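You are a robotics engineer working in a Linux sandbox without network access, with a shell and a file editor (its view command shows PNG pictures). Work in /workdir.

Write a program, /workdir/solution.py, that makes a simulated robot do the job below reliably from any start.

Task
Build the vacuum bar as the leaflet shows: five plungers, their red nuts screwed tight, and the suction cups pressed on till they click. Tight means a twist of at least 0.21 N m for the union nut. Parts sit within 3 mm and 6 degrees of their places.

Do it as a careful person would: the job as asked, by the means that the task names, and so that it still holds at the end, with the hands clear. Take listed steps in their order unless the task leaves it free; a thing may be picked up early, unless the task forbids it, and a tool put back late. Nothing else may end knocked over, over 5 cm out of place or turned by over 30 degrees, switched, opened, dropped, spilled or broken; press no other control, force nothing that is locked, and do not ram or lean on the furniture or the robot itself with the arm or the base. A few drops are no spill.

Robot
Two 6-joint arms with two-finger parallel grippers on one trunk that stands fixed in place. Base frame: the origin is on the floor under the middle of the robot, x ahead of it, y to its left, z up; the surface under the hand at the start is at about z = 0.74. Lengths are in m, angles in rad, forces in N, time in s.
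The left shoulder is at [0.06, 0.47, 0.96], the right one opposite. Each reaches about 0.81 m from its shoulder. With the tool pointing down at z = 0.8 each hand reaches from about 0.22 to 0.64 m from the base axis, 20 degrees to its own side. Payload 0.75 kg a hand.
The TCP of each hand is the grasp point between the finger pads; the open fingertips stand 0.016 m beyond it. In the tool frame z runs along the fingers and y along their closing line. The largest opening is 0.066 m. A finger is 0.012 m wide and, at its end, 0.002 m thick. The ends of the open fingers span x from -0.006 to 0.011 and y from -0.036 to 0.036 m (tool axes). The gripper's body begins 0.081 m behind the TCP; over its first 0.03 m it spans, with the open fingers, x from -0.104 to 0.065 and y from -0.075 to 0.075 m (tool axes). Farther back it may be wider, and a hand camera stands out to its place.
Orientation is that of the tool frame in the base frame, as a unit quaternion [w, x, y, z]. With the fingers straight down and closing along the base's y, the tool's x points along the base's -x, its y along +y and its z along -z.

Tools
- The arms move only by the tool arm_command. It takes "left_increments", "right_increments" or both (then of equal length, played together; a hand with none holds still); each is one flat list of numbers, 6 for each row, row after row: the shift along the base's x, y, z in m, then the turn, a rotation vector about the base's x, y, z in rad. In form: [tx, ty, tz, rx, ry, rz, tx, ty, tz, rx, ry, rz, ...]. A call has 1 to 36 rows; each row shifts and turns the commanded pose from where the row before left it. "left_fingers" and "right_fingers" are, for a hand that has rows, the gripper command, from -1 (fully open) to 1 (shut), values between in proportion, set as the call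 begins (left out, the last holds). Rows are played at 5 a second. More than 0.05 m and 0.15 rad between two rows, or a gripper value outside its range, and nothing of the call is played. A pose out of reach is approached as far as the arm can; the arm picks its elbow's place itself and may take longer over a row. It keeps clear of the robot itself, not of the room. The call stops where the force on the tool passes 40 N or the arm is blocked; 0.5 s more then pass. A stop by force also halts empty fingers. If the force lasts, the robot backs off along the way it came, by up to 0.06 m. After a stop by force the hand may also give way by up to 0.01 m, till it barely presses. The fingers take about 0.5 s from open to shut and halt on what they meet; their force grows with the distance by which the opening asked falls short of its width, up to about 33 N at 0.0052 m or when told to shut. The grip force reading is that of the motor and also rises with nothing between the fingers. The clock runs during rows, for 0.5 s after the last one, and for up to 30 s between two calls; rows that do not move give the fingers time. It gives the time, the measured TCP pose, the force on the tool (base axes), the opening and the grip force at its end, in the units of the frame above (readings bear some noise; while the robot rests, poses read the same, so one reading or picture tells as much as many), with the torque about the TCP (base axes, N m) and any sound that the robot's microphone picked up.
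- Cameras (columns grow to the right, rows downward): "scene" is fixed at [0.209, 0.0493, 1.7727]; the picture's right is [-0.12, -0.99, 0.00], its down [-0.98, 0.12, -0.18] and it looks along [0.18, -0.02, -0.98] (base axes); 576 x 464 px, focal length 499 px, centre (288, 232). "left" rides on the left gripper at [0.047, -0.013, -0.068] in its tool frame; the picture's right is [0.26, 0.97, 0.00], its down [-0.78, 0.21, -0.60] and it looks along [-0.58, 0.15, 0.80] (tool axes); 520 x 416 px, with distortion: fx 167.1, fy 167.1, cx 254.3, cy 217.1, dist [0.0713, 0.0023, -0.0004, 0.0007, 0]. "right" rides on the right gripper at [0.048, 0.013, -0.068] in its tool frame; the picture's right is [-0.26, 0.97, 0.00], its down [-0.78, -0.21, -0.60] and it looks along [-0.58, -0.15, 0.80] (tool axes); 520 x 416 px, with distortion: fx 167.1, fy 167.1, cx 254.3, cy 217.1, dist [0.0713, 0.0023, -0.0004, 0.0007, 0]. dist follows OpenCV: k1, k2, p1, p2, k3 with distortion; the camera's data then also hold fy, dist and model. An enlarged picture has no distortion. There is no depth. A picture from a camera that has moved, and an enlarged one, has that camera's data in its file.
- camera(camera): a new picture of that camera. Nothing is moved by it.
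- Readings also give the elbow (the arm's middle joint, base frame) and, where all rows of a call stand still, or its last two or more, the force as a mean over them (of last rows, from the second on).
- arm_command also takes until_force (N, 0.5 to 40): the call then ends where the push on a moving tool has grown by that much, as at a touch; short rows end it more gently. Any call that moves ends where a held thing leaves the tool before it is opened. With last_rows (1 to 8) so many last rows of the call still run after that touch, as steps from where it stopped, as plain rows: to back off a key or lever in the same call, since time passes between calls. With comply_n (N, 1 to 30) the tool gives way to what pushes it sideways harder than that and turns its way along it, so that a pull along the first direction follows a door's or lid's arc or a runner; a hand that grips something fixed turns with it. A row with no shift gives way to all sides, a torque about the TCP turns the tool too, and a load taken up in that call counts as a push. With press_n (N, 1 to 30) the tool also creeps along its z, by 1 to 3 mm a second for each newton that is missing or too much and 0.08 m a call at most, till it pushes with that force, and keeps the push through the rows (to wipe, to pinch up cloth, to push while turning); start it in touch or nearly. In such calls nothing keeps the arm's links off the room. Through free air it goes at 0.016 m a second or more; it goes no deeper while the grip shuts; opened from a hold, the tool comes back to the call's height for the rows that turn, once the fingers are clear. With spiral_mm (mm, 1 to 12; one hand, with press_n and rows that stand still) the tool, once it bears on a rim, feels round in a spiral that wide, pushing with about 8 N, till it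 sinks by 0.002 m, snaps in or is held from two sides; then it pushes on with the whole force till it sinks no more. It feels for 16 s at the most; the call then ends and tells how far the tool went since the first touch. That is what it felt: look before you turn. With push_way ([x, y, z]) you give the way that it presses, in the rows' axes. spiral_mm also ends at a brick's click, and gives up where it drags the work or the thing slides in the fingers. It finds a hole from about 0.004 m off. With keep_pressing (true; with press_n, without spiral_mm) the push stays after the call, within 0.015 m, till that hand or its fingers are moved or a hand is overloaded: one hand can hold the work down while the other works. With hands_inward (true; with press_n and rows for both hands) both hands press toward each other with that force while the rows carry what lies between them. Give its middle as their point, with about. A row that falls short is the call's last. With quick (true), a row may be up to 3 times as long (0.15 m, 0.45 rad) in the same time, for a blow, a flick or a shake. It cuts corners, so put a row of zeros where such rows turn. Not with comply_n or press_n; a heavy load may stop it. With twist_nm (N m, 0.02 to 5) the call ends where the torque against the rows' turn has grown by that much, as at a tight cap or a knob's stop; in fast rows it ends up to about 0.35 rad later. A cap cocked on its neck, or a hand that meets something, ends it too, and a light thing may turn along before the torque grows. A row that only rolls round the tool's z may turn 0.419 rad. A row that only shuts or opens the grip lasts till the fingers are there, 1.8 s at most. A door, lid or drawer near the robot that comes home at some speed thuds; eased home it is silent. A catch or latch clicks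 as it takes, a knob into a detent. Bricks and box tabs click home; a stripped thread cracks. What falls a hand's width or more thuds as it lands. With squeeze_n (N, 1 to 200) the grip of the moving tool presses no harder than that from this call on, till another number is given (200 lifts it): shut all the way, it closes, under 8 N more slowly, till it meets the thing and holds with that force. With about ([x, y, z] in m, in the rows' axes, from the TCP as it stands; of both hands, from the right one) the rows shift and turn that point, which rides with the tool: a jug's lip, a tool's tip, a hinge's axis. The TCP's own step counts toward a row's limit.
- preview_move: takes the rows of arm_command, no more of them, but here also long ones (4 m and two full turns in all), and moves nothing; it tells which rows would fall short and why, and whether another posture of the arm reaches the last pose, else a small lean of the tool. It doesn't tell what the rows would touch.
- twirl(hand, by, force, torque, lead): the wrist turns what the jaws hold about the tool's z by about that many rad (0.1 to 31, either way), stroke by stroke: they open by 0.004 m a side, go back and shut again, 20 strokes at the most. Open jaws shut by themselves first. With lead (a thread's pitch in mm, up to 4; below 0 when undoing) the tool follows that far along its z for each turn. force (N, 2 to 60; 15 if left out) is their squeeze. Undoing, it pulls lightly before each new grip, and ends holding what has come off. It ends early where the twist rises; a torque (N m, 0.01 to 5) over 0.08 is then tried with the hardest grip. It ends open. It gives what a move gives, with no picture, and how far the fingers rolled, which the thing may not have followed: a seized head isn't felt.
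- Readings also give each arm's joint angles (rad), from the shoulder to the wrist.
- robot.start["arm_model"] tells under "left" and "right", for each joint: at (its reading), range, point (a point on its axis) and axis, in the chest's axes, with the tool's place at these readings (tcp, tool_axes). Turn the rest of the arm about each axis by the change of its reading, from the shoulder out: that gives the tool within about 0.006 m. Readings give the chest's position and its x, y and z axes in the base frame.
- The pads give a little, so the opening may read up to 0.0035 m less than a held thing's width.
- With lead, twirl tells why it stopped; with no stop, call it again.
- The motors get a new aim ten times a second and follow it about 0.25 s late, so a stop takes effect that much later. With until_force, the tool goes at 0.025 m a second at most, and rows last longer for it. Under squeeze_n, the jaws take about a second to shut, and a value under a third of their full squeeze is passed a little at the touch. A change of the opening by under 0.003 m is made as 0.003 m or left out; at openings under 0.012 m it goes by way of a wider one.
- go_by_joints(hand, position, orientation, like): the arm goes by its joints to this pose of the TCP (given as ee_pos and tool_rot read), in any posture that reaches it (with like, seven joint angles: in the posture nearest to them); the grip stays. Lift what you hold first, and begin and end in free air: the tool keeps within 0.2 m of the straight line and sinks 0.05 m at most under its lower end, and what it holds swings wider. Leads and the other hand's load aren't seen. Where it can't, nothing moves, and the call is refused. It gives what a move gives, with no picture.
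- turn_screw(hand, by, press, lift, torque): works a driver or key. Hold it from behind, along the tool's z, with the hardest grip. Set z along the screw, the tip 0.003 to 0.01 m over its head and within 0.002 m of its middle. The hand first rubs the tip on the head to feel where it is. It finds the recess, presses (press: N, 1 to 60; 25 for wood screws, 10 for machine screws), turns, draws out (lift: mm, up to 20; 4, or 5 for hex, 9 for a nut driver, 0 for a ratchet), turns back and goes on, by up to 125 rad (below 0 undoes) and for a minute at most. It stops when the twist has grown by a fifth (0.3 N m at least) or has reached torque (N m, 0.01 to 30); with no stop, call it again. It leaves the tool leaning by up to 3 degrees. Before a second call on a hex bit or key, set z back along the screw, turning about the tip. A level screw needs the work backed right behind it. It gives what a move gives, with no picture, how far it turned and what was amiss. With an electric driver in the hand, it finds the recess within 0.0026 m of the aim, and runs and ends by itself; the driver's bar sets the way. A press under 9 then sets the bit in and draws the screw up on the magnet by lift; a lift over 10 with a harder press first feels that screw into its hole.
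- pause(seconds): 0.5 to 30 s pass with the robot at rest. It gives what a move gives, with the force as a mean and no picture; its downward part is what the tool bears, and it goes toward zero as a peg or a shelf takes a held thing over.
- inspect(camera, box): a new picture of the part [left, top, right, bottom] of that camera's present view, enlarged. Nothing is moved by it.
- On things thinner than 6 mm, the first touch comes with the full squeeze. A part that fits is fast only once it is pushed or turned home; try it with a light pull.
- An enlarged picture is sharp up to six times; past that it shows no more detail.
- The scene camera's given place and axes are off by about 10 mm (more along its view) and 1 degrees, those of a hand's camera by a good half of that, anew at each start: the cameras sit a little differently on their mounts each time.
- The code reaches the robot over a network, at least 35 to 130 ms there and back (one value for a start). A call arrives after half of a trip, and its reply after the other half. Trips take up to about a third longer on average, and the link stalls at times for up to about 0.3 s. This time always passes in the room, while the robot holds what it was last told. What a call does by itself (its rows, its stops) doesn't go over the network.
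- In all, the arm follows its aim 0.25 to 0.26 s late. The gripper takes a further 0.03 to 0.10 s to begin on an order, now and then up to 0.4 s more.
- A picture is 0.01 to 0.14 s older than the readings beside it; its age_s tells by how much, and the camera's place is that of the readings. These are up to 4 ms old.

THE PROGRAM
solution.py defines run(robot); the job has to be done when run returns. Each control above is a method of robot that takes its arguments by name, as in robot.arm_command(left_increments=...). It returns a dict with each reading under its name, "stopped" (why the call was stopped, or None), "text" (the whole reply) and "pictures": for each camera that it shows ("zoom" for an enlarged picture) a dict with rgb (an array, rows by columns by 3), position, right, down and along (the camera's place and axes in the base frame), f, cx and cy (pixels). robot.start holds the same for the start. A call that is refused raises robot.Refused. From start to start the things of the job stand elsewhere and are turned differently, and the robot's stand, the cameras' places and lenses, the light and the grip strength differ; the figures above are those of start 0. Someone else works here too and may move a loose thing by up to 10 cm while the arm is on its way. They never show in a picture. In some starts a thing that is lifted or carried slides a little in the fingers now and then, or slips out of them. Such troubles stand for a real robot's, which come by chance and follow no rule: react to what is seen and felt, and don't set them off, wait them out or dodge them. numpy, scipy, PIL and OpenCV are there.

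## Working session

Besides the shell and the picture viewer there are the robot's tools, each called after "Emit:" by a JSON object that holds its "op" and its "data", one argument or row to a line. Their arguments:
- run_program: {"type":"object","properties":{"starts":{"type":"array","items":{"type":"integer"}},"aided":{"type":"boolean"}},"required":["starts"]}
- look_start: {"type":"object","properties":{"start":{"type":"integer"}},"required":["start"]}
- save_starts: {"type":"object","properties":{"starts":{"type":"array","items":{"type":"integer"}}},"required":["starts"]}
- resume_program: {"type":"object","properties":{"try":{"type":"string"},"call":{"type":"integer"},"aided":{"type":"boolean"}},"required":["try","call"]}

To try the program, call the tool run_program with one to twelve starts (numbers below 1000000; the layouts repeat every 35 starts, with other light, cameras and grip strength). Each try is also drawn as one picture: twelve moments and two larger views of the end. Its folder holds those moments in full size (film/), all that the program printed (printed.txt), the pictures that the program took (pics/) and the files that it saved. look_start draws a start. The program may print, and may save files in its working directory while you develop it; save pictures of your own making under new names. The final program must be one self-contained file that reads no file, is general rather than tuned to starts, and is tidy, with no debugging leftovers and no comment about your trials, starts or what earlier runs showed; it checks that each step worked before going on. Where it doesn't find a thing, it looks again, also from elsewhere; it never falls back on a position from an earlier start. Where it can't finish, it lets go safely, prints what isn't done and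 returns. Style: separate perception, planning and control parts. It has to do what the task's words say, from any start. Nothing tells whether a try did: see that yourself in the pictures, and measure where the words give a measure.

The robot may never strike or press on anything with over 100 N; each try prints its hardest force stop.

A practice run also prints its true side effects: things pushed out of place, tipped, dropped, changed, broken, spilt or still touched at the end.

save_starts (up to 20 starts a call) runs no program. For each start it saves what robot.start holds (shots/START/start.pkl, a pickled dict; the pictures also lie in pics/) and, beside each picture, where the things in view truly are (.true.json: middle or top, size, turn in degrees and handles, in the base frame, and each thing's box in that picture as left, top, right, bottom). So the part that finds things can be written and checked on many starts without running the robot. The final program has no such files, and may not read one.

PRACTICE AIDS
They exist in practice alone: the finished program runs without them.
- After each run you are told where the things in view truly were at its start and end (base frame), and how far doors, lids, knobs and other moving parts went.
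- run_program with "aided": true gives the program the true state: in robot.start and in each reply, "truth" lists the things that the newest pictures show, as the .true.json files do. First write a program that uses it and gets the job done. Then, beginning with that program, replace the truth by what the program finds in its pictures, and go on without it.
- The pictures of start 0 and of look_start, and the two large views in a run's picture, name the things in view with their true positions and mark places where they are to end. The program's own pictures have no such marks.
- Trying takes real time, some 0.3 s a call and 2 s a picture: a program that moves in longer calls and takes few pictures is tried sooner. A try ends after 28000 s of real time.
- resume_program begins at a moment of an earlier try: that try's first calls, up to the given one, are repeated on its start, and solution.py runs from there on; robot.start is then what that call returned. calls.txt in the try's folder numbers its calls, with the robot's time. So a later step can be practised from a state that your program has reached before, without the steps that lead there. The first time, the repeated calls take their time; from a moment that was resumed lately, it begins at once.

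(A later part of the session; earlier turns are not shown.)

```bash
cd /workdir && ls && wc -l src/*.py && cat build.sh && cat w.py
```

```text
__pycache__
an_bundle.py
an_cal.py
an_cmd.py
an_dims.py
an_dims2.py
an_e.py
an_e2.py
an_e3.py
an_e4.py
an_finger.py
an_fric.py
an_hand.py
an_j.py
an_j2.py
an_j3.py
an_j4.py
an_j5.py
an_pose.py
an_rect.py
an_stiff.py
an_tw.py
build.sh
dev.py
e1.py
e2.py
e3.py
e4.py
e5.py
explib.py
harness.py
kin.py
mont.py
offline.py
pics
plot.py
py
rec.py
runs
shots
solution.py
src
start0
t2.py
t3.py
t4.py
t5.py
t6.py
t7.py
t8.py
t_plan.py
tmp
w.py
x1.py
x2.py
x3.py
x3lib.py
x4.py
x5.py
x6.py
y1.py
   144 src/a_base.py
    66 src/b_view.py
   129 src/c_shapes.py
    30 src/d_dims.py
   188 src/e_fit.py
   112 src/f_detect.py
    75 src/g_arm.py
   236 src/h_world.py
   211 src/i_eye.py
   307 src/k_plan.py
   162 src/m_control.py
   331 src/p_skills.py
   132 src/z_job.py
  2123 total
#!/bin/sh
# build.sh -> final program;  build.sh exp.py -> program + harness + experiment
cd /workdir
if [ -n "$1" ]; then cat src/[a-z]_*.py harness.py "$@" > solution.py; else cat src/[a-z]_*.py > solution.py; fi
python3 -m py_compile solution.py && wc -l solution.py
# ---------------- logging wrapper ----------------
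def _fmt(v):
    if isinstance(v, Part): return 'Part(%s)' % v.shape.name
    if isinstance(v, Fitting): return 'Fit(%s,%d,%.1f)' % (v.shape.name, v.stack.number, v.level * 1000)
    if isinstance(v, Stack): return 'Stack(%d,%d)' % (v.number, len(v.parts))
    if isinstance(v, Body): return 'Body(%s,%s,%s)' % (v.shape.name, v.foot * 1000, (v.axis / DEG).round(1))
    if isinstance(v, Shape): return v.name
    if isinstance(v, Pose): return 'Pose(%s)' % (v.p * 1000)
    if isinstance(v, (float, np.floating)): return '%.4g' % v
    if isinstance(v, (tuple, list)): return '(' + ','.join(_fmt(x) for x in v[:6]) + ')'
    if isinstance(v, np.ndarray): return 'arr%s' % (v.shape,) if v.size > 6 else str(v.round(3).tolist())
    if callable(v) or isinstance(v, (View, Fit)): return '.'
    return str(v)
DEPTH = [0]
def trace(cls, name, before=True, after=None):
    f = getattr(cls, name)
    @functools.wraps(f)
    def g(self, *a, **k):
        who = getattr(self, 'name', None) or getattr(getattr(self, 'hand', None), 'name', ' ')
        head = ' ' * DEPTH[0] + who[0] + '.' + name + _fmt(a)
        if before: log(head); DEPTH[0] += 1
        try: r = f(self, *a, **k)
        finally:
            if before: DEPTH[0] -= 1
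        if not before or r is not None or after: log(head if not before else ' ' * DEPTH[0] + name, '->', _fmt(r), after(self, r, *a) if after else '')
        return r
    setattr(cls, name, g)
for _n in [n for n in vars(Worker) if n[0] != '_' and callable(getattr(Worker, n)) and n not in ('view_pose', 'holding', 'level', 'travel', 'rise', 'confirm', 'check_held', 'check_grip', 'tight', 'fitting_pose', 'turn', 'check_top', 'sight_top', 'seize', 'release', 'leave', 'park')]: trace(Worker, _n)
for _n in ('next_move', 'early_move', 'strokes', 'regrasp'): trace(Planner, _n, False)
trace(Job, 'recover', False)
def _held(s, r, *a):
    h = s.hand.held
    return 'pinch %s axis %s' % ((h.point(h.shape.grip_height) - PINCH) * 1000, np.array([lean_of(h), h.axis[1]]) / DEG) + ' ' + SCORE[0] if h else ''
def _world(s, r, *a):
    w = s.world
    return '%s bar %s %s off %s tz %.1f' % (''.join(p.shape.name[0] for p in w.loose), w.state[w.bar] * [1000, 1000, 1 / DEG], w.bar_sure, w.offsets(s.hand.name) / DEG, w.table_z * 1000)
trace(Eye, 'sight_held', False, _held)
trace(Eye, 'scan', False, _world)
trace(Eye, 'calibrate', False, lambda s, r: s.world.state[s.world.slots[s.hand.name][12:15]] * 1000)
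trace(Eye, 'adopt', False, lambda s, r, *a: _fmt(s.world.body(s.world.loose[-1])) + ' %.2f' % a[0].score)
trace(Eye, 'sight_top', False, lambda s, r, st, *a: '%s tilt %.1f %s bar %s' % (_fmt(st.parts[-1]), st.parts[-1].tilt / DEG, ' '.join(SCORE[2::-1]), s.world.state[s.world.bar] * [1000, 1000, 1 / DEG]))
_believable = Eye.believable
SCORE = ['']
def believable(self, fit, *a):
    SCORE[:] = ['%.2f/%.2f' % (fit.score, fit.share) if fit else 'nofit'] + SCORE[:2]
    return _believable(self, fit, *a)
Eye.believable = believable
_sight = Eye.sight
def sight(self, thing, *a, **k):
    b = self.world.body(thing).foot - self.hand.pose.out(PINCH)
    r = _sight(self, thing, *a, **k)
    log(' ' * DEPTH[0] + 'sight', _fmt(thing), r, SCORE[0], 'rel', (self.world.body(thing).foot - self.hand.pose.out(PINCH)) * 1000, 'chg', (self.world.body(thing).foot - self.hand.pose.out(PINCH) - b) * 1000)
    return r
Eye.sight = sight
_play = Hand.play
GOAL = [None]
def play(self, path, *a, **k):
    GOAL[0] = self.arm.pose(path[-1])
    return _play(self, path, *a, **k)
Hand.play = play
_command = Hand.command
def command(self, rows, gap=None, **o):
    _command(self, rows, gap, **o); r = self.reply; P = self.pose
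    e = '' if GOAL[0] is None else 'e %s' % ((P.out(PINCH) - GOAL[0].out(PINCH)) @ about_z(self.angles[0]) * 1000); GOAL[0] = None
    near = [t for t in (self.robot.truth or []) if 'nut' in str(t.get('name')) and length(np.array(t.get('middle', [0, 0, 0])) - P.out(PINCH)) < 0.02] if isinstance(self.robot.truth, list) else []
    log(' ' * DEPTH[0] + '.', self.name[0], 't%.0f n%d' % (r['t'], len(rows)), 'p', P.out(PINCH) * 1000, e, 'az %.0f' % (azimuth_of(P.R[:, 1]) / DEG), 'F', self.reading('contact_force'), 'T %.2f gap %.1f' % (self.twist, self.gap * 1000), r['stopped'] or '', r.get('heard') or '', 'REACH' if 'out of reach' in r['text'] else '', ' '.join('%s=%s' % kv for kv in o.items()))
Hand.command = command
_step = Job.step
def step(self):
    checkpoint(self, 't %.0f %s' % (max(w.hand.reply['t'] for w in self.workers.values()), [len(s.parts) for s in self.world.stacks]))
    return _step(self)
Job.step = step
_print = print
SAID = []
def print(*a):
    log('PRINT', *a); SAID.append(' '.join(map(str, a)))
    if SAID[-1].startswith('Going') and SAID.count(SAID[-1]) > 5: raise RuntimeError('stuck')
    if not SAID[-1].startswith('Going'): _print(*a)
_run = run
RESUME = None
def _go(robot):
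    if RESUME:
        job = restore(RESUME, robot)
        Job.survey = lambda self: None
        Job.__new__ = lambda cls, *a: job
        Job.__init__ = lambda self, *a: None
    _run(robot)
    log('END'); _print(len(SAID), 'mishaps')
run = guarded(_go)
```

```bash
cd /workdir && cat src/a_base.py src/b_view.py src/c_shapes.py src/d_dims.py
```

```text
"""Builds the vacuum bar: five plungers, five union nuts, five suction cups.

Parts of this file: geometry, perception, estimation, planning, control, job.
Lengths are in metres and angles in radians unless a name says otherwise.
"""
import copy
import functools
import itertools

import cv2
import numpy as np
from scipy.optimize import linear_sum_assignment
from scipy.spatial.transform import Rotation

MM = 0.001
DEG = np.pi / 180
X, Y, UP = np.eye(3)
HANDS = ("left", "right")
TABLE_Z = 0.74
MAX_GAP = 66 * MM


class Mishap(Exception):
    """A step didn't go as planned; the job can look again and go on."""


class Unfinished(Exception):
    """The job can't be finished."""


# ======================================================================
# Geometry
# ======================================================================

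def unit(v):
    v = np.asarray(v, float)
    return v / np.maximum(np.linalg.norm(v, axis=-1, keepdims=True), 1e-12)


def length(v):
    return float(np.linalg.norm(v))


def cross(a, b):
    return np.array([a[1] * b[2] - a[2] * b[1], a[2] * b[0] - a[0] * b[2], a[0] * b[1] - a[1] * b[0]])


def rot(vector):
    """Rotation matrix of a rotation vector."""
    return cv2.Rodrigues(np.asarray(vector, float))[0]


def rotvec(matrix):
    return Rotation.from_matrix(matrix).as_rotvec()


def rot_between(a, b):
    """The smallest rotation that takes direction a to direction b."""
    axis = cross(a, b)
    return rot(unit(axis) * np.arctan2(length(axis), np.dot(a, b)))


def angle_between(a, b):
    return float(np.arctan2(length(cross(a, b)), np.dot(a, b)))


def wrap(angle):
    return (angle + np.pi) % (2 * np.pi) - np.pi


def heading(azimuth):
    return np.array([np.cos(azimuth), np.sin(azimuth), 0.0])


def azimuth_of(v):
    return float(np.arctan2(v[1], v[0]))


def across(axis):
    """Two unit vectors at right angles to the axis and to each other."""
    first = unit(cross(axis, np.eye(3)[np.argmin(np.abs(axis))]))
    return first, cross(axis, first)


def axes_of(first, second):
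    """Right-handed axes: one along first, one as near to second as can be."""
    third = unit(cross(first, second))
    return np.c_[first, cross(third, first), third]


def about_y(angle):
    c, s, zero = np.cos(angle), np.sin(angle), 0 * angle
    return np.moveaxis(np.array([[c, zero, s], [zero, zero + 1, zero], [-s, zero, c]]), (0, 1), (-2, -1))


def about_z(angle):
    c, s, zero = np.cos(angle), np.sin(angle), 0 * angle
    return np.moveaxis(np.array([[c, -s, zero], [s, c, zero], [zero, zero, zero + 1]]), (0, 1), (-2, -1))


def disc(radius):
    """A round structuring element; the radius is in cells."""
    return cv2.getStructuringElement(cv2.MORPH_ELLIPSE, (2 * int(round(radius)) + 1,) * 2)


class Pose:
    """A rigid placement: position p and axes R (as columns)."""

    def __init__(self, p, R):
        self.p, self.R = np.asarray(p, float), np.asarray(R, float)

    def __matmul__(self, other):
        return Pose(self.p + self.R @ other.p, self.R @ other.R)

    def inverse(self):
        return Pose(-self.R.T @ self.p, self.R.T)

    def out(self, points):
        """Points given in this frame, in the outer frame."""
        return np.asarray(points) @ self.R.T + self.p

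    def into(self, points):
        """Points given in the outer frame, in this frame."""
        return (np.asarray(points) - self.p) @ self.R

    def shifted(self, step):
        return Pose(self.p + step, self.R)

    def turned(self, vector, about):
        turn = rot(vector)
        return Pose(about + turn @ (self.p - about), turn @ self.R)

    def nudged(self, change):
        """Shifted by change[:3] and turned by change[3:], both in its own axes."""
        return self @ Pose(change[:3], rot(change[3:]))

    def step_to(self, other):
        return np.r_[other.p - self.p, rotvec(other.R @ self.R.T)]

    def toward(self, other, share):
        step = self.step_to(other) * share
        return Pose(self.p + step[:3], rot(step[3:]) @ self.R)


# ======================================================================
# Perception: pictures and edges
# ======================================================================

class View:
    """One picture with its camera. Pixel coordinates are array indices."""

    def __init__(self, picture):
        self.rgb = np.asarray(picture["rgb"], np.uint8)
        self.size = np.array(self.rgb.shape[1::-1])
        self.f = float(picture["f"])
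        self.centre = np.array([picture["cx"], picture["cy"]], float) - 0.5
        self.dist = np.asarray(picture.get("dist", np.zeros(5)), float)
        axes = np.array([picture["right"], picture["down"], picture["along"]]).T
        self.read_pose = Pose(picture["position"], Rotation.from_matrix(axes).as_matrix())
        self.smooth = cv2.GaussianBlur(self.rgb.astype(np.float32), (0, 0), 0.9)
        self.tone = 2 * np.sqrt(100 * (self.smooth + 8))  # evens out edges in light and shade

    def project(self, points):
        """Pixels of points that are given in the camera's frame."""
        points = np.asarray(points, float)
        xy = points[..., :2] / np.maximum(points[..., 2:], 1e-4)
        if self.dist.any():
            k1, k2, p1, p2 = self.dist[:4]
            x, y = xy[..., :1], xy[..., 1:]
            r2 = np.minimum(x * x + y * y, 9.0)
            skew = [2 * p1 * x * y + p2 * (r2 + 2 * x * x), p1 * (r2 + 2 * y * y) + 2 * p2 * x * y]
            xy = xy * (1 + k1 * r2 + k2 * r2 * r2) + np.concatenate(skew, -1)
        return xy * self.f + self.centre

    def ray(self, pixels):
        """Unit rays through pixels, in the camera's frame."""
        xy = (np.asarray(pixels, float) - self.centre) / self.f
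        if self.dist.any():
            xy = cv2.undistortPoints(xy.reshape(-1, 1, 2), np.eye(3), self.dist).reshape(xy.shape)
        return unit(np.concatenate([xy, np.ones_like(xy[..., :1])], -1))

    def contains(self, pixels, margin=2):
        return np.all((pixels >= margin) & (pixels <= self.size - 1 - margin), axis=-1)

    @staticmethod
    def sample(image, pixels):
        grid = np.asarray(pixels, np.float32)
        grid = grid.reshape(len(grid), -1, 2)
        values = cv2.remap(image, grid, None, cv2.INTER_LINEAR, borderMode=cv2.BORDER_REPLICATE)
        return values.reshape(np.shape(pixels)[:-1] + image.shape[2:])

    def edges(self, pixels, normals, reach, rising=False):
        """Offset along each normal to the nearest clear edge, and that edge's strength."""
        steps = np.arange(-reach - 1.0, reach + 1.01, 0.5)
        colours = self.sample(self.tone, pixels[:, None] + steps[:, None] * normals[:, None])
        change = colours[:, 2:] - colours[:, :-2]
        slope = np.maximum(change.sum(-1), 0) / 3 ** 0.5 if rising else np.linalg.norm(change, axis=-1)
        before, here, after = slope[:, :-2], slope[:, 1:-1], slope[:, 2:]
        peaks = (here >= before) & (here > after)
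        merit = peaks * np.sqrt(here) * np.exp(-(steps[2:-2] / reach) ** 2)
        best = np.arange(len(pixels)), merit.argmax(1)
        bend = np.minimum(before[best] - 2 * here[best] + after[best], -1e-6)
        offset = steps[2:-2][best[1]] + 0.25 * np.clip((before[best] - after[best]) / bend, -1, 1)
        return offset, here[best] * peaks[best]


def robust_weights(residuals, scale):
    return 1 / (1 + (residuals / scale) ** 2) ** 2


# ======================================================================
# Perception: the round parts and their outlines
# ======================================================================

class Shape:
    """A body of revolution, given as (radius, height) corners in millimetres.

    Rims are the circles (radius, height) that show as edges; flanks are the
    stretches (radius, height, radius, height) that show against the background.
    """
    CELL = 0.1 * MM

    def __init__(self, name, corners, rims, flanks, mark, spot=0, lying=None, waist=(0, 0), home=0, slack=0.35):
        self.name = name
        self.rims = np.array(rims, float) * MM
        self.flanks = np.array(flanks, float) * MM
        self.mark = mark * MM  # height of the point that a picture tells best
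        self.spot = spot * MM  # height of the middle of its coloured part
        self.lying = lying  # on its side: the axis's angle from upright (degrees), the level of its foot
        self.grip_height, self.grip_width = np.multiply(waist, MM)  # where the fingers take it
        self.home = home * MM  # level of its foot above the bar, once it is fitted
        self.slack = slack * MM  # how far its true edges stray from the round ones
        corners = np.array(corners, float) * MM
        self.radius, self.height = corners.max(0)
        solid = np.zeros((int(self.height / self.CELL) + 21, int(self.radius / self.CELL) + 21), np.uint8)
        cv2.fillPoly(solid, [np.round(corners / self.CELL + [0, 10]).astype(np.int32)], 1)
        self.solid = cv2.erode(solid, np.ones((7, 7), np.uint8)).astype(bool)

    @functools.lru_cache(maxsize=64)
    def carrying(self, layers):
        """This shape with some (shape, level) layers on it, as one that shows the edges of those."""
        whole, (top, level) = copy.copy(self), layers[-1]
        whole.name, whole.mark = f"fitted {top.name}", level + top.mark
        whole.rims = np.vstack([shape.rims + [0, level] for shape, level in layers])
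        whole.flanks = np.vstack([shape.flanks + [0, level, 0, level] for shape, level in layers])
        whole.radius, whole.height = whole.rims.max(0)
        whole.slack = max(shape.slack for shape, _ in layers)
        whole.solid = np.zeros((int(whole.height / self.CELL) + 40, int(whole.radius / self.CELL) + 40), bool)
        for shape, level in ((self, 0), *layers):
            rows, columns = shape.solid.shape
            whole.solid[int(level / self.CELL):][:rows, :columns] |= shape.solid
        return whole

    def on_side(self, azimuth):
        """The axis, and the level of the foot above the table, when it lies toward an azimuth."""
        tilt, level = self.lying
        return np.sin(tilt * DEG) * heading(azimuth) + np.cos(tilt * DEG) * UP, level * MM

    def blocks(self, points, eye):
        """Which points the body hides from the eye (all in the body's frame)."""
        reach = np.arange(0.4, 60, 0.5)[:, None] * MM
        along = points[:, None] + reach * unit(eye - points)[:, None]
        row = np.clip(np.round(along[..., 2] / self.CELL + 10), 0, self.solid.shape[0] - 1).astype(int)
        column = np.minimum(np.hypot(along[..., 0], along[..., 1]) / self.CELL, self.solid.shape[1] - 1).astype(int)
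        return self.solid[row, column].any(1)

    def outline(self, eye, spacing):
        """Points and tangents of the edges that the eye sees, in the body's frame."""
        points, tangents = [], []
        for radius, height in self.rims:
            turn = np.linspace(0, 2 * np.pi, int(2 * np.pi * radius / spacing) + 4, endpoint=False)
            points.append(np.c_[radius * np.cos(turn), radius * np.sin(turn), np.full(len(turn), height)])
            tangents.append(np.c_[-np.sin(turn), np.cos(turn), 0 * turn])
        for r0, z0, r1, z1 in self.flanks:
            grazing = (r0 + (r1 - r0) / (z1 - z0) * (eye[2] - z0)) / max(np.hypot(eye[0], eye[1]), 1e-6)
            if abs(grazing) >= 1:
                continue
            count = int((z1 - z0) * np.hypot(eye[0], eye[1]) / length(eye) / spacing) + 1
            share = (np.arange(count)[:, None] + 0.5) / count
            for side in (-1, 1):
                outward = heading(np.arctan2(eye[1], eye[0]) + side * np.arccos(grazing))
                low, high = r0 * outward + z0 * UP, r1 * outward + z1 * UP
                points.append(low + share * (high - low))
                tangents.append(np.tile(unit(high - low), (count, 1)))
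        points, tangents = np.vstack(points), np.vstack(tangents)
        seen = ~self.blocks(points, eye)
        return points[seen], tangents[seen]


class Body:
    """A shape at a place: the middle of its foot and the direction of its axis.

    A soft body may be pressed flat: `squash` points along the pressure and is the share that it has lost.
    """

    def __init__(self, shape, foot, axis=UP, squash=(0, 0, 0)):
        self.shape, self.foot, self.axis = shape, np.asarray(foot, float), unit(axis)
        self.squash = np.asarray(squash, float)

    def moved(self, mark, axis):
        return Body(self.shape, mark - self.shape.mark * unit(axis), axis, self.squash)

    def squashed(self, squash):
        return Body(self.shape, self.foot, self.axis, squash)

    def point(self, height):
        return self.foot + height * self.axis

    @property
    def mark(self):
        return self.point(self.shape.mark)

    @property
    def upright(self):
        return self.axis[2] > 0.9

    @property
    def lying(self):
        return abs(self.axis[2]) < 0.7

    @property
    def frame(self):
        return Pose(self.foot, np.c_[np.transpose(across(self.axis)), self.axis])

    def seen_from(self, pose):
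        return self.placed_by(pose.inverse())

    def placed_by(self, pose):
        return Body(self.shape, pose.out(self.foot), pose.R @ self.axis, pose.R @ self.squash)

    def hides(self, points):
        """Which points it hides from an eye at the origin."""
        frame = self.frame
        eye, local = frame.into(np.zeros(3)), frame.into(points)
        rays = unit(eye - local)
        skip = np.maximum(np.sum((self.shape.height / 2 * UP - local) * rays, 1) - 30 * MM, 0)
        return self.shape.blocks(local + skip[:, None] * rays, eye)


PLUNGER = Shape(
    "plunger",
    corners=[(0, 0), (5, 0), (5.95, 0.7), (5.95, 15.8), (9, 16.3), (9, 17.8), (8.3, 18.7), (5.45, 18.7), (5.45, 37.5),
             (6, 37.5), (6, 48.7), (5.2, 49.8), (3.85, 49.8), (3.85, 56.9), (3, 57.8), (0, 57.8)],
    rims=[(5.95, 0.7), (9, 16.3), (9, 17.8), (8.3, 18.7), (6, 37.5), (6, 48.7), (3.85, 49.8), (3.85, 56.9), (3, 57.8)],
    flanks=[(5.95, 0.7, 5.95, 15.8), (6, 37.5, 6, 48.7), (3.85, 49.8, 3.85, 56.9)],
    mark=42, spot=54, lying=(95.6, 10.6), waist=(43, 12), home=1.9)
NUT = Shape(
    "nut",
    corners=[(10, 0), (14.8, 0), (14.8, 13.7), (6.35, 13.7), (6.35, 9.7), (10, 9.7)],
    rims=[(14.8, 0), (14.8, 13.7), (6.35, 13.7)],
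    flanks=[(14.8, 0, 14.8, 13.7)], mark=12, spot=7, lying=(90, 14.7), waist=(7, 29.4), home=12, slack=0.7)
CUP = Shape(
    "cup",
    corners=[(0, 0), (8.9, 0), (8.9, 10.6), (12.85, 12.6), (9.4, 15.1), (12.85, 17.6), (9.1, 19.8), (14.95, 24.7),
             (14.3, 24.8), (3.7, 22.2), (0, 22.2)],
    rims=[(8.9, 0), (12.85, 12.6), (12.85, 17.6), (14.95, 24.7), (3.7, 22.2)],
    flanks=[(8.9, 0, 8.9, 10.6), (9.1, 19.8, 14.95, 24.7)], mark=20, spot=15, lying=(78, 9.5), waist=(14, 30),
    home=51.5)
SOCKET = Shape(
    "socket",
    corners=[(6.35, 0), (9.6, 0), (9.6, 9.3), (9.8, 9.3), (9.6, 18), (6.35, 18)],
    rims=[(9.6, 0), (9.8, 9.3), (9.6, 18), (6.35, 18)],
    flanks=[(9.6, 0, 9.6, 9.3), (9.8, 9.3, 9.8, 17)], mark=16)
ORDER = (PLUNGER, NUT, CUP)  # as they go on a socket

BAR_TOP = 48 * MM  # above the table
SOCKET_PITCH = 70 * MM
```

```bash
cd /workdir && cat src/e_fit.py src/f_detect.py src/g_arm.py
```

```text
class Outline:
    """The edges of a body (given in the camera's frame) as they fall in a view."""

    def __init__(self, view, body, hidden=None):
        frame = body.frame
        self.pixel_size = length(body.mark) / view.f
        points, tangents = body.shape.outline(frame.into(np.zeros(3)), max(1.5 * self.pixel_size, 0.7 * MM))
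        axes = (np.eye(3) - np.outer(body.squash, unit(body.squash))) @ frame.R
        points = frame.p + points @ axes.T
        pixels = view.project(points)
        along = unit(view.project(points + 1e-4 * tangents @ axes.T) - pixels)
        keep = view.contains(pixels) & (points[:, 2] > 0.01)
        if hidden is not None:
            keep &= ~hidden(points)
        self.share = keep.mean()
        self.points, self.pixels = points[keep], pixels[keep]
        self.normals = np.c_[along[:, 1], -along[:, 0]][keep]


class Fit:
    """A body fitted in the camera's frame, with the share of its outline that found an edge."""

    def __init__(self, view, body, score, share, information):
        self.body, self.score, self.share = body, score, share
        x, y, z = body.mark
        self.sighting = np.array([x / z, y / z, np.log(z)])
        sideways = np.hypot(0.25 / view.f, 0.15 * MM / z) / max(score * share / 0.5, 0.3)
        depth = np.sqrt(body.mark @ np.linalg.inv(information[:3, :3] + np.eye(3)) @ body.mark) / (body.mark @ body.mark)
        self.spread = np.array([sideways, sideways, np.hypot(0.006, 3 * depth)])


def edge_response(view, pixels, normals, shifts, blur):
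    """Mean strength of well-directed edges under an outline, for each of some shifts."""
    low = np.maximum(pixels.min(0) + shifts.min(0) - 4, 0).astype(int)
    high = np.minimum(pixels.max(0) + shifts.max(0) + 5, view.size).astype(int)
    patch = cv2.GaussianBlur(view.tone[low[1]:high[1], low[0]:high[0]], (0, 0), blur)
    gx, gy = (cv2.Sobel(patch, cv2.CV_32F, *order) * (1 + blur) / 8 for order in ((1, 0), (0, 1)))
    xx, yy, xy = (gx * gx).sum(-1), (gy * gy).sum(-1), (gx * gy).sum(-1)
    field = np.dstack([xx - yy, 2 * xy]) / (xx + yy + 12.0 ** 2)[..., None]
    doubled = np.c_[normals[:, 0] ** 2 - normals[:, 1] ** 2, 2 * normals[:, 0] * normals[:, 1]]
    values = view.sample(field, pixels[None] + shifts[:, None] - low)
    return np.einsum("spk,pk->s", values, doubled) / len(pixels)


def search_body(view, body, reach, hidden=None):
    """Moves a body across the line of sight to where its outline best meets edges.

    Returns how well it does so, and the body.
    """
    outline = Outline(view, body, hidden)
    if len(outline.points) < 12:
        return -np.inf, body
    stride = max(1.0, 0.45 * MM / outline.pixel_size)
    count = min(int(reach / outline.pixel_size / stride) + 1, 36)
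    shifts = np.mgrid[-count:count + 1, -count:count + 1].reshape(2, -1).T * stride
    shifts = shifts[np.hypot(*shifts.T) <= count * stride]
    thin = slice(None, None, len(outline.points) // 120 + 1)
    response = edge_response(view, outline.pixels[thin], outline.normals[thin], shifts, 0.6 * stride)
    ray = view.ray(view.project(body.mark) + shifts[response.argmax()])
    return response.max(), body.moved(ray * body.mark[2] / ray[2], body.axis)


def fit_body(view, body, depth_spread, lean_spread=0.0, hidden=None):
    """Draws a body's outline onto the edges of a view. None if too little of it shows."""
    shape, mark, axis = body.shape, body.mark, body.axis
    sight = unit(mark)
    prior = np.zeros((6, 6))
    prior[:3, :3] = np.outer(sight, sight) / depth_spread ** 2 + np.eye(3) / 0.02 ** 2
    prior[3:, 3:] = np.eye(3) / max(lean_spread, 1e-5) ** 2
    for reach in np.r_[np.geomspace(0.9 * MM, shape.slack, 5), shape.slack]:
        outline = Outline(view, body.moved(mark, axis), hidden)
        if len(outline.points) < 12:
            return None
        reach = max(reach / outline.pixel_size, 1.5)
        offset, strength = view.edges(outline.pixels, outline.normals, reach)
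        pull = np.stack([np.sum((view.project(outline.points + 1e-5 * way) - outline.pixels) * outline.normals, 1)
                         for way in np.eye(3)], 1) / 1e-5
        slopes = np.c_[pull, np.cross(outline.points - mark, pull)]
        trust = strength ** 2 / (strength ** 2 + 5.0 ** 2)
        gone = np.r_[mark - body.mark, rotvec(rot_between(body.axis, axis))]
        step = np.zeros(6)
        for scale in (1.5, 0.8, 0.6):
            weights = trust * robust_weights(offset - slopes @ step, scale * reach) / (0.8 * reach) ** 2
            information = slopes.T * weights @ slopes
            step = np.linalg.solve(information + prior, slopes.T @ (weights * offset) - prior @ gone)
        mark, axis = mark + step[:3], rot(step[3:]) @ axis
    score = np.mean(trust * robust_weights(offset - slopes @ step, 0.7 * reach))
    return Fit(view, body.moved(mark, axis), float(score), outline.share, information)


def locate(view, guesses, reach, depth_spread, lean_spread=0.0, hidden=None):
    """The best fit that grows from any of some guesses, or None."""
    steps = min(round(depth_spread / length(guesses[0].mark) / 0.03), 5)
    guesses = [guess.moved(guess.mark * (1 + 0.03 * step), guess.axis)
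               for guess in guesses for step in range(-steps, steps + 1)]
    found = sorted((search_body(view, guess, reach, hidden) for guess in guesses), key=lambda pair: -pair[0])
    fits = [fit_body(view, body, depth_spread, lean_spread, hidden) for _, body in found[:3]]
    return max((fit for fit in fits if fit), key=lambda fit: fit.score, default=None)


def finger_corners(gap, side, back=35):
    """Corners of a finger's last stretch (back millimetres long) in the tool's frame."""
    corners = [(x, side * (y + gap / 2 / MM), 16 - depth)
               for depth in (0, back)
               for x in (-1.86 - 0.345 * depth, 8.01 + 0.204 * depth)
               for y in (0.03 + 0.092 * depth, 1.59 + 0.432 * depth)]
    return np.array(corners) * MM


def finger_shadow(mount, gap):
    """A test for the points (camera's frame) that lie behind the fingers."""
    hulls = []
    for side in (-1, 1):
        corners = mount.into(finger_corners(gap, side, back=55))
        flat = corners[:, :2] / corners[:, 2:]
        hulls.append(flat[cv2.convexHull(flat.astype(np.float32), returnPoints=False).ravel()])

    def hidden(points):
        flat = points[:, :2] / np.maximum(points[:, 2:], 1e-4)
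        result = np.zeros(len(points), bool)
        for hull in hulls:
            along = unit(np.roll(hull, -1, 0) - hull)
            outside = (flat[:, None] - hull) * np.c_[along[:, 1], -along[:, 0]]
            result |= outside.sum(-1).max(1) < 0.006
        return result

    return hidden


def bar_shadow(frame):
    """A test for the points that lie behind the bar, whose frame is given in the camera's."""
    eye, corners = frame.into(np.zeros(3)), np.array([[[-183, -20, 8]], [[183, 20, BAR_TOP / MM - 1.5]]]) * MM

    def hidden(points):
        local = frame.into(points)
        enter, leave = np.sort((corners - local) / (eye - local + 1e-12), axis=0)
        return np.maximum(enter.max(1), 0) < np.minimum(leave.min(1), 1)

    return hidden


def finger_outline(mount, gap):
    """Points and tangents along the outline of both fingertips, in the tool's frame."""
    points, tangents = [], []
    for side in (-1, 1):
        corners = finger_corners(gap, side)
        seen = mount.into(corners)
        hull = cv2.convexHull((seen[:, :2] / seen[:, 2:]).astype(np.float32), returnPoints=False).ravel()
        for first, second in zip(hull, np.roll(hull, -1)):
            if min(first, second) < 4:
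                edge = corners[second] - corners[first]
                count = int(np.sqrt(length(edge) / MM) * 2.2)
                points += [corners[first] + edge * (k + 0.7) / (count + 0.4) for k in range(count)]
                tangents += [unit(edge)] * count
    return np.array(points), np.array(tangents)


def fit_mount(shots, nominal, change):
    """The camera's true place on the hand, from (view, opening) pairs that show the fingers.

    Returns a score, the change from the nominal mount and its information matrix.
    """
    prior = np.diag(1 / np.r_[[7 * MM] * 3, [0.5 * DEG] * 3] ** 2)
    widest = min(view.f for view, _ in shots)
    for reach in (0.16, 0.12, 0.08, 0.05, 0.03, 0.02, 0.012, 0.008, 0.005, 0.005, 0.005):
        information, pull, scores = np.zeros((6, 6)), np.zeros(6), []
        mount = nominal.nudged(change)
        for view, gap in shots:
            if reach > 0.04 and view.f > widest:
                continue
            points, tangents = finger_outline(mount, gap)
            pixels = view.project(mount.into(points))
            along = unit(view.project(mount.into(points + 1e-4 * tangents)) - pixels)
            normals = np.c_[along[:, 1], -along[:, 0]]
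            span = max(reach * view.f, 1.5)
            offset, strength = view.edges(pixels, normals, span, rising=True)
            dark = view.sample(view.smooth, pixels + (offset[:, None] - 2.5) * normals).max(-1) < 95
            inside = view.contains(pixels, 3)
            weights = inside * dark * (strength > 6) * robust_weights(offset, 0.8 * span)
            slopes = np.stack([np.sum((view.project(nominal.nudged(change + 1e-5 * way).into(points)) - pixels)
                                      * normals, 1) for way in np.eye(6)], 1) / 1e-5
            information += slopes.T * weights @ slopes / (0.3 * span) ** 2
            pull += slopes.T @ (weights * offset) / (0.3 * span) ** 2
            scores.append(weights.sum() / max(inside.sum(), 1))
        change = change + np.linalg.solve(information + prior, pull - prior @ change)
    return min(scores), change, information


# ======================================================================
# Perception: finding things by their colours
# ======================================================================

TABLE_COLOUR = np.array([112.0, 137.0, 117.0])
BAR_TABS = np.array([[along, side, 8] for along in (-151, 151) for side in (-33, 33)]) * MM


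def white_balance(view):
    """Gains that give the table, as this camera sees it, its usual colour."""
    r, g, b = np.moveaxis(view.smooth, -1, 0)
    greenish = (g > 1.04 * r) & (g > 1.02 * b) & (g * g > 1.25 * r * b) & (g > 50)
    return TABLE_COLOUR / np.median(view.smooth[greenish], 0) if greenish.mean() > 0.02 else np.ones(3)


class Colours:
    """Masks of the colours that matter in a view."""

    def __init__(self, view, gains):
        r, g, b = np.moveaxis(view.smooth * gains + 4, -1, 0).astype(np.float32)
        self.red = (r > 1.8 * g) & (r > 1.8 * b) & (g < 1.4 * b) & (r > 40)
        self.blue = (b > 2.1 * r) & (b > 1.35 * g) & (b > 50)
        self.orange = (r > 1.4 * g) & (g > 1.7 * b) & (r > 60)
        self.table = (g > 1.11 * r) & (g < 1.5 * r) & (g > 1.06 * b) & (g < 1.35 * b) & (g > 50)
        self.grey = (np.max([r, g, b], 0) < 1.17 * np.min([r, g, b], 0)) & (g > 70) & ~self.table
        self.yellow = (np.minimum(r, g) - b) / (g + 20)
        by_orange = cv2.dilate(cv2.erode(np.uint8(self.orange), np.ones((3, 3))), np.ones((9, 9))) > 0
        self.brassy = (r < 1.42 * g) & (r > 0.93 * g) & ~by_orange

    def fill(self, view, body):
        """Whether a nut or cup, given in the camera's frame, has its own colour in the view."""
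        shape = body.shape
        ring = np.array([0.75 * shape.radius * heading(turn) for turn in np.arange(16) * np.pi / 8]) + shape.spot * UP
        return share_in(view, body.frame.inverse(), self.red if shape is NUT else self.blue, ring) > 0.4

    def brass(self, width):
        """Yellow specks that are narrower than `width` pixels."""
        speck = cv2.morphologyEx(self.yellow, cv2.MORPH_TOPHAT, disc(int(width) // 2))
        return self.brassy & (self.yellow > 0.13) & (speck > 0.13)


def on_level(camera, rays, z):
    """Where rays of a camera meet a level plane; those that miss it end far away."""
    rays = rays @ camera.R.T
    return camera.p + rays * (camera.p[2] - z) / np.maximum(-rays[..., 2:], 1e-3)


def spots(view, camera, mask, z, narrowest, widest):
    """The middles of the blobs that, taken to be at height z, have a fitting width."""
    found = []
    for contour in cv2.findContours(mask.astype(np.uint8), cv2.RETR_LIST, cv2.CHAIN_APPROX_NONE)[0]:
        if cv2.contourArea(contour, oriented=True) > 0:
            continue
        corners = contour + np.array([[-0.5, 0], [0.5, 0], [0, -0.5], [0, 0.5]])
        rays = view.ray(cv2.convexHull(corners.reshape(-1, 2).astype(np.float32))[:, 0])
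        facing = axes_of(unit(rays.mean(0)), X)
        flat = rays @ facing
        middle, sides, _ = cv2.minAreaRect((flat[:, 1:] / flat[:, :1]).astype(np.float32))
        point = on_level(camera, facing @ np.r_[1, middle], z)
        distance = length(point - camera.p)
        if narrowest < max(sides) * distance < widest and distance < 0.6:
            found.append(point)
    return found


def share_in(view, camera, mask, points):
    """The share of some points (on the last axis but one) that fall on a mask."""
    seen = camera.into(points)
    pixels = view.project(seen)
    columns, rows = np.moveaxis(np.clip(np.round(pixels), 0, view.size - 1).astype(int), -1, 0)
    return np.mean(mask[rows, columns] & view.contains(pixels, 0) & (seen[..., 2] > 0.01), -1)


def find_leads(view, camera, colours, table_z):
    """Where there seem to be parts on the table: (shape, a point in it)."""
    ring = np.array([heading(turn) for turn in np.arange(16) * np.pi / 8]) * 32 * MM
    brass = colours.brass(view.f * 18 * MM / (camera.p[2] - table_z))
    leads = []
    for shape, mask, widths in ((NUT, colours.red, (20, 62)), (CUP, colours.blue, (20, 68)), (PLUNGER, brass, (4, 16))):
        for point in spots(view, camera, mask, table_z + shape.spot, *np.multiply(widths, MM)):
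            if share_in(view, camera, colours.table, point * [1, 1, 0] + table_z * UP + ring) > 0.2:
                leads.append((shape, point))
    return leads


def find_bar(view, camera, colours, table_z):
    """The bar's (x, y, yaw) by its orange feet and grey top, roughly. None if it doesn't show."""
    tabs = (BAR_TABS[:, None] + np.array([[0, 0, 0], [9, 0, 0], [-9, 0, 0], [0, 7, 0], [0, -7, 0]]) * MM)
    top = np.array([[x, y, BAR_TOP / MM] for x in range(-170, 171, 17) for y in (-14, 14)]) * MM
    yaws = np.arange(0, 360, 1.0) * DEG
    turns = np.array([about_z(yaw) for yaw in yaws])
    best = 0.8, None
    for spot, tab in itertools.product(spots(view, camera, colours.orange, table_z + 8 * MM, 15 * MM, 45 * MM),
                                       BAR_TABS[:2]):
        middles = spot - turns @ tab
        feet, band = (np.einsum("nij,pj->npi", turns, points.reshape(-1, 3)) + middles[:, None]
                      for points in (tabs, top))
        score = (share_in(view, camera, colours.orange, feet) + share_in(view, camera, colours.grey, band)
                 - 3 * share_in(view, camera, colours.table, band))
        score = np.convolve(np.r_[score[-1], score, score[0]], [0.25, 0.5, 0.25], "valid")
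        if score.max() > best[0]:
            best = score.max(), np.r_[middles[score.argmax(), :2], yaws[score.argmax()] % np.pi]
    return best[1]


def resting(shape, camera, point, table_z, poses):
    """The bodies, one for each (axis, level) pose, whose coloured spot a camera would see at a point."""
    ray = unit(camera.into(point))
    return [Body(shape, on_level(camera, ray, table_z + level + shape.spot * axis[2]) - shape.spot * axis, axis)
            for axis, level in poses]


# ======================================================================
# Estimation: the arms and the world
# ======================================================================

class Arm:
    """The kinematics of one arm. The left arm's angles are mirrored, so both share the formulas."""
    JOINTS = [0, 1, 3, 4, 5, 6]
    STIFFNESS = np.array([60, 300, 230, 105, 40, 10])  # N m / rad

    def __init__(self, start, name):
        model = start["arm_model"][name]
        _, shoulder, elbow, _, wrist, _ = np.array(model["point"])[self.JOINTS]
        self.shoulder = shoulder + start["chest position"]
        self.upper, self.fore = length(elbow - shoulder), length(wrist - elbow)
        self.hand = length(model["tcp"] - wrist)
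        self.bend = np.arctan2(np.dot(cross(UP, elbow - shoulder), model["axis"][1]),
                               elbow[2] - shoulder[2]) - model["at"][1]
        self.side = 1 if name == "left" else -1
        self.mirror = np.array([-self.side, 1, 1, -self.side, 1, -self.side])
        self.limits = np.array(model["range"])[self.JOINTS]
        self.reach = self.upper + self.fore - 14 * MM  # of the wrist, with the elbow still bent
        tool = Pose(np.add(model["tcp"], start["chest position"]),
                    Rotation.from_matrix(np.transpose(model["tool_axes"])).as_matrix())
        self.wide_view = View(start["pictures"][name])
        self.mount = tool.inverse() @ self.wide_view.read_pose

    def chain(self, angles):
        """The tool's pose, and a point on each joint's axis with that axis."""
        swing = about_z(angles[0])
        elbow = self.shoulder + self.upper * swing @ about_y(angles[1] + self.bend)[:, 2]
        forearm = swing @ about_y(angles[1] + angles[2]) @ about_z(angles[3])
        wrist = elbow + self.fore * forearm[:, 2]
        tool = forearm @ about_y(angles[4]) @ about_z(angles[5])
        points = np.array([self.shoulder, self.shoulder, elbow, wrist, wrist, wrist])
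        axes = np.array([UP, swing[:, 1], swing[:, 1], forearm[:, 2], forearm[:, 1], tool[:, 2]])
        return Pose(wrist + self.hand * tool[:, 2], tool), points, axes

    def pose(self, angles):
        return self.chain(angles)[0]

    def stretch(self, pose):
        """From the shoulder to the wrist."""
        return pose.p - self.hand * pose.R[..., 2] - self.shoulder

    def angles(self, pose):
        """Joint angles for a pose or an array of poses; for one out of reach, those of the stretched arm."""
        x, y, z = np.moveaxis(self.stretch(pose), -1, 0)
        span = np.clip(np.sqrt(x * x + y * y + z * z), 0.05, self.upper + self.fore - 1e-4)
        at_shoulder = np.arccos((span ** 2 + self.upper ** 2 - self.fore ** 2) / (2 * span * self.upper))
        at_wrist = np.arccos((span ** 2 + self.fore ** 2 - self.upper ** 2) / (2 * span * self.fore))
        swing, slope = np.arctan2(y, x), np.arctan2(np.hypot(x, y), z)
        lift = slope - at_shoulder - self.bend
        hand = np.swapaxes(about_z(swing) @ about_y(slope + at_wrist), -1, -2) @ pose.R
        return np.stack([swing, lift, slope + at_wrist - lift, np.arctan2(hand[..., 1, 2], hand[..., 0, 2]),
                         np.arccos(np.clip(hand[..., 2, 2], -1, 1)), np.arctan2(hand[..., 2, 1], -hand[..., 2, 0])], -1)

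    def within_reach(self, pose, spare=8 * MM):
        """The pose, drawn level toward the shoulder if the arm has too little length to spare for it."""
        stretch = self.stretch(pose)
        excess = length(stretch[:2]) - np.sqrt((self.upper + self.fore - spare) ** 2 - stretch[2] ** 2)
        return pose.shifted(-unit(stretch * [1, 1, 0]) * max(excess, 0))

    def strain(self, angles, force):
        """How far the aim of each joint has to lie beyond its angle for the tool to push with a force."""
        tool, points, axes = self.chain(angles)
        return np.cross(axes, tool.p - points) @ force / self.STIFFNESS

    def load(self, angles):
        """Roughly the torque with which the arm's weight bears on each joint."""
        tool, points, axes = self.chain(angles)
        centres = np.array([points[1:3].mean(0), points[2:4].mean(0), points[3], tool.out([-0.015, 0, -0.11])])
        weights = np.array([8, 6, 3, 7]) * (np.arange(6)[:, None] <= [1, 2, 3, 5])
        return np.einsum("jm,jmk,jk->j", weights, np.cross(UP, centres - points[:, None]), axes)
```

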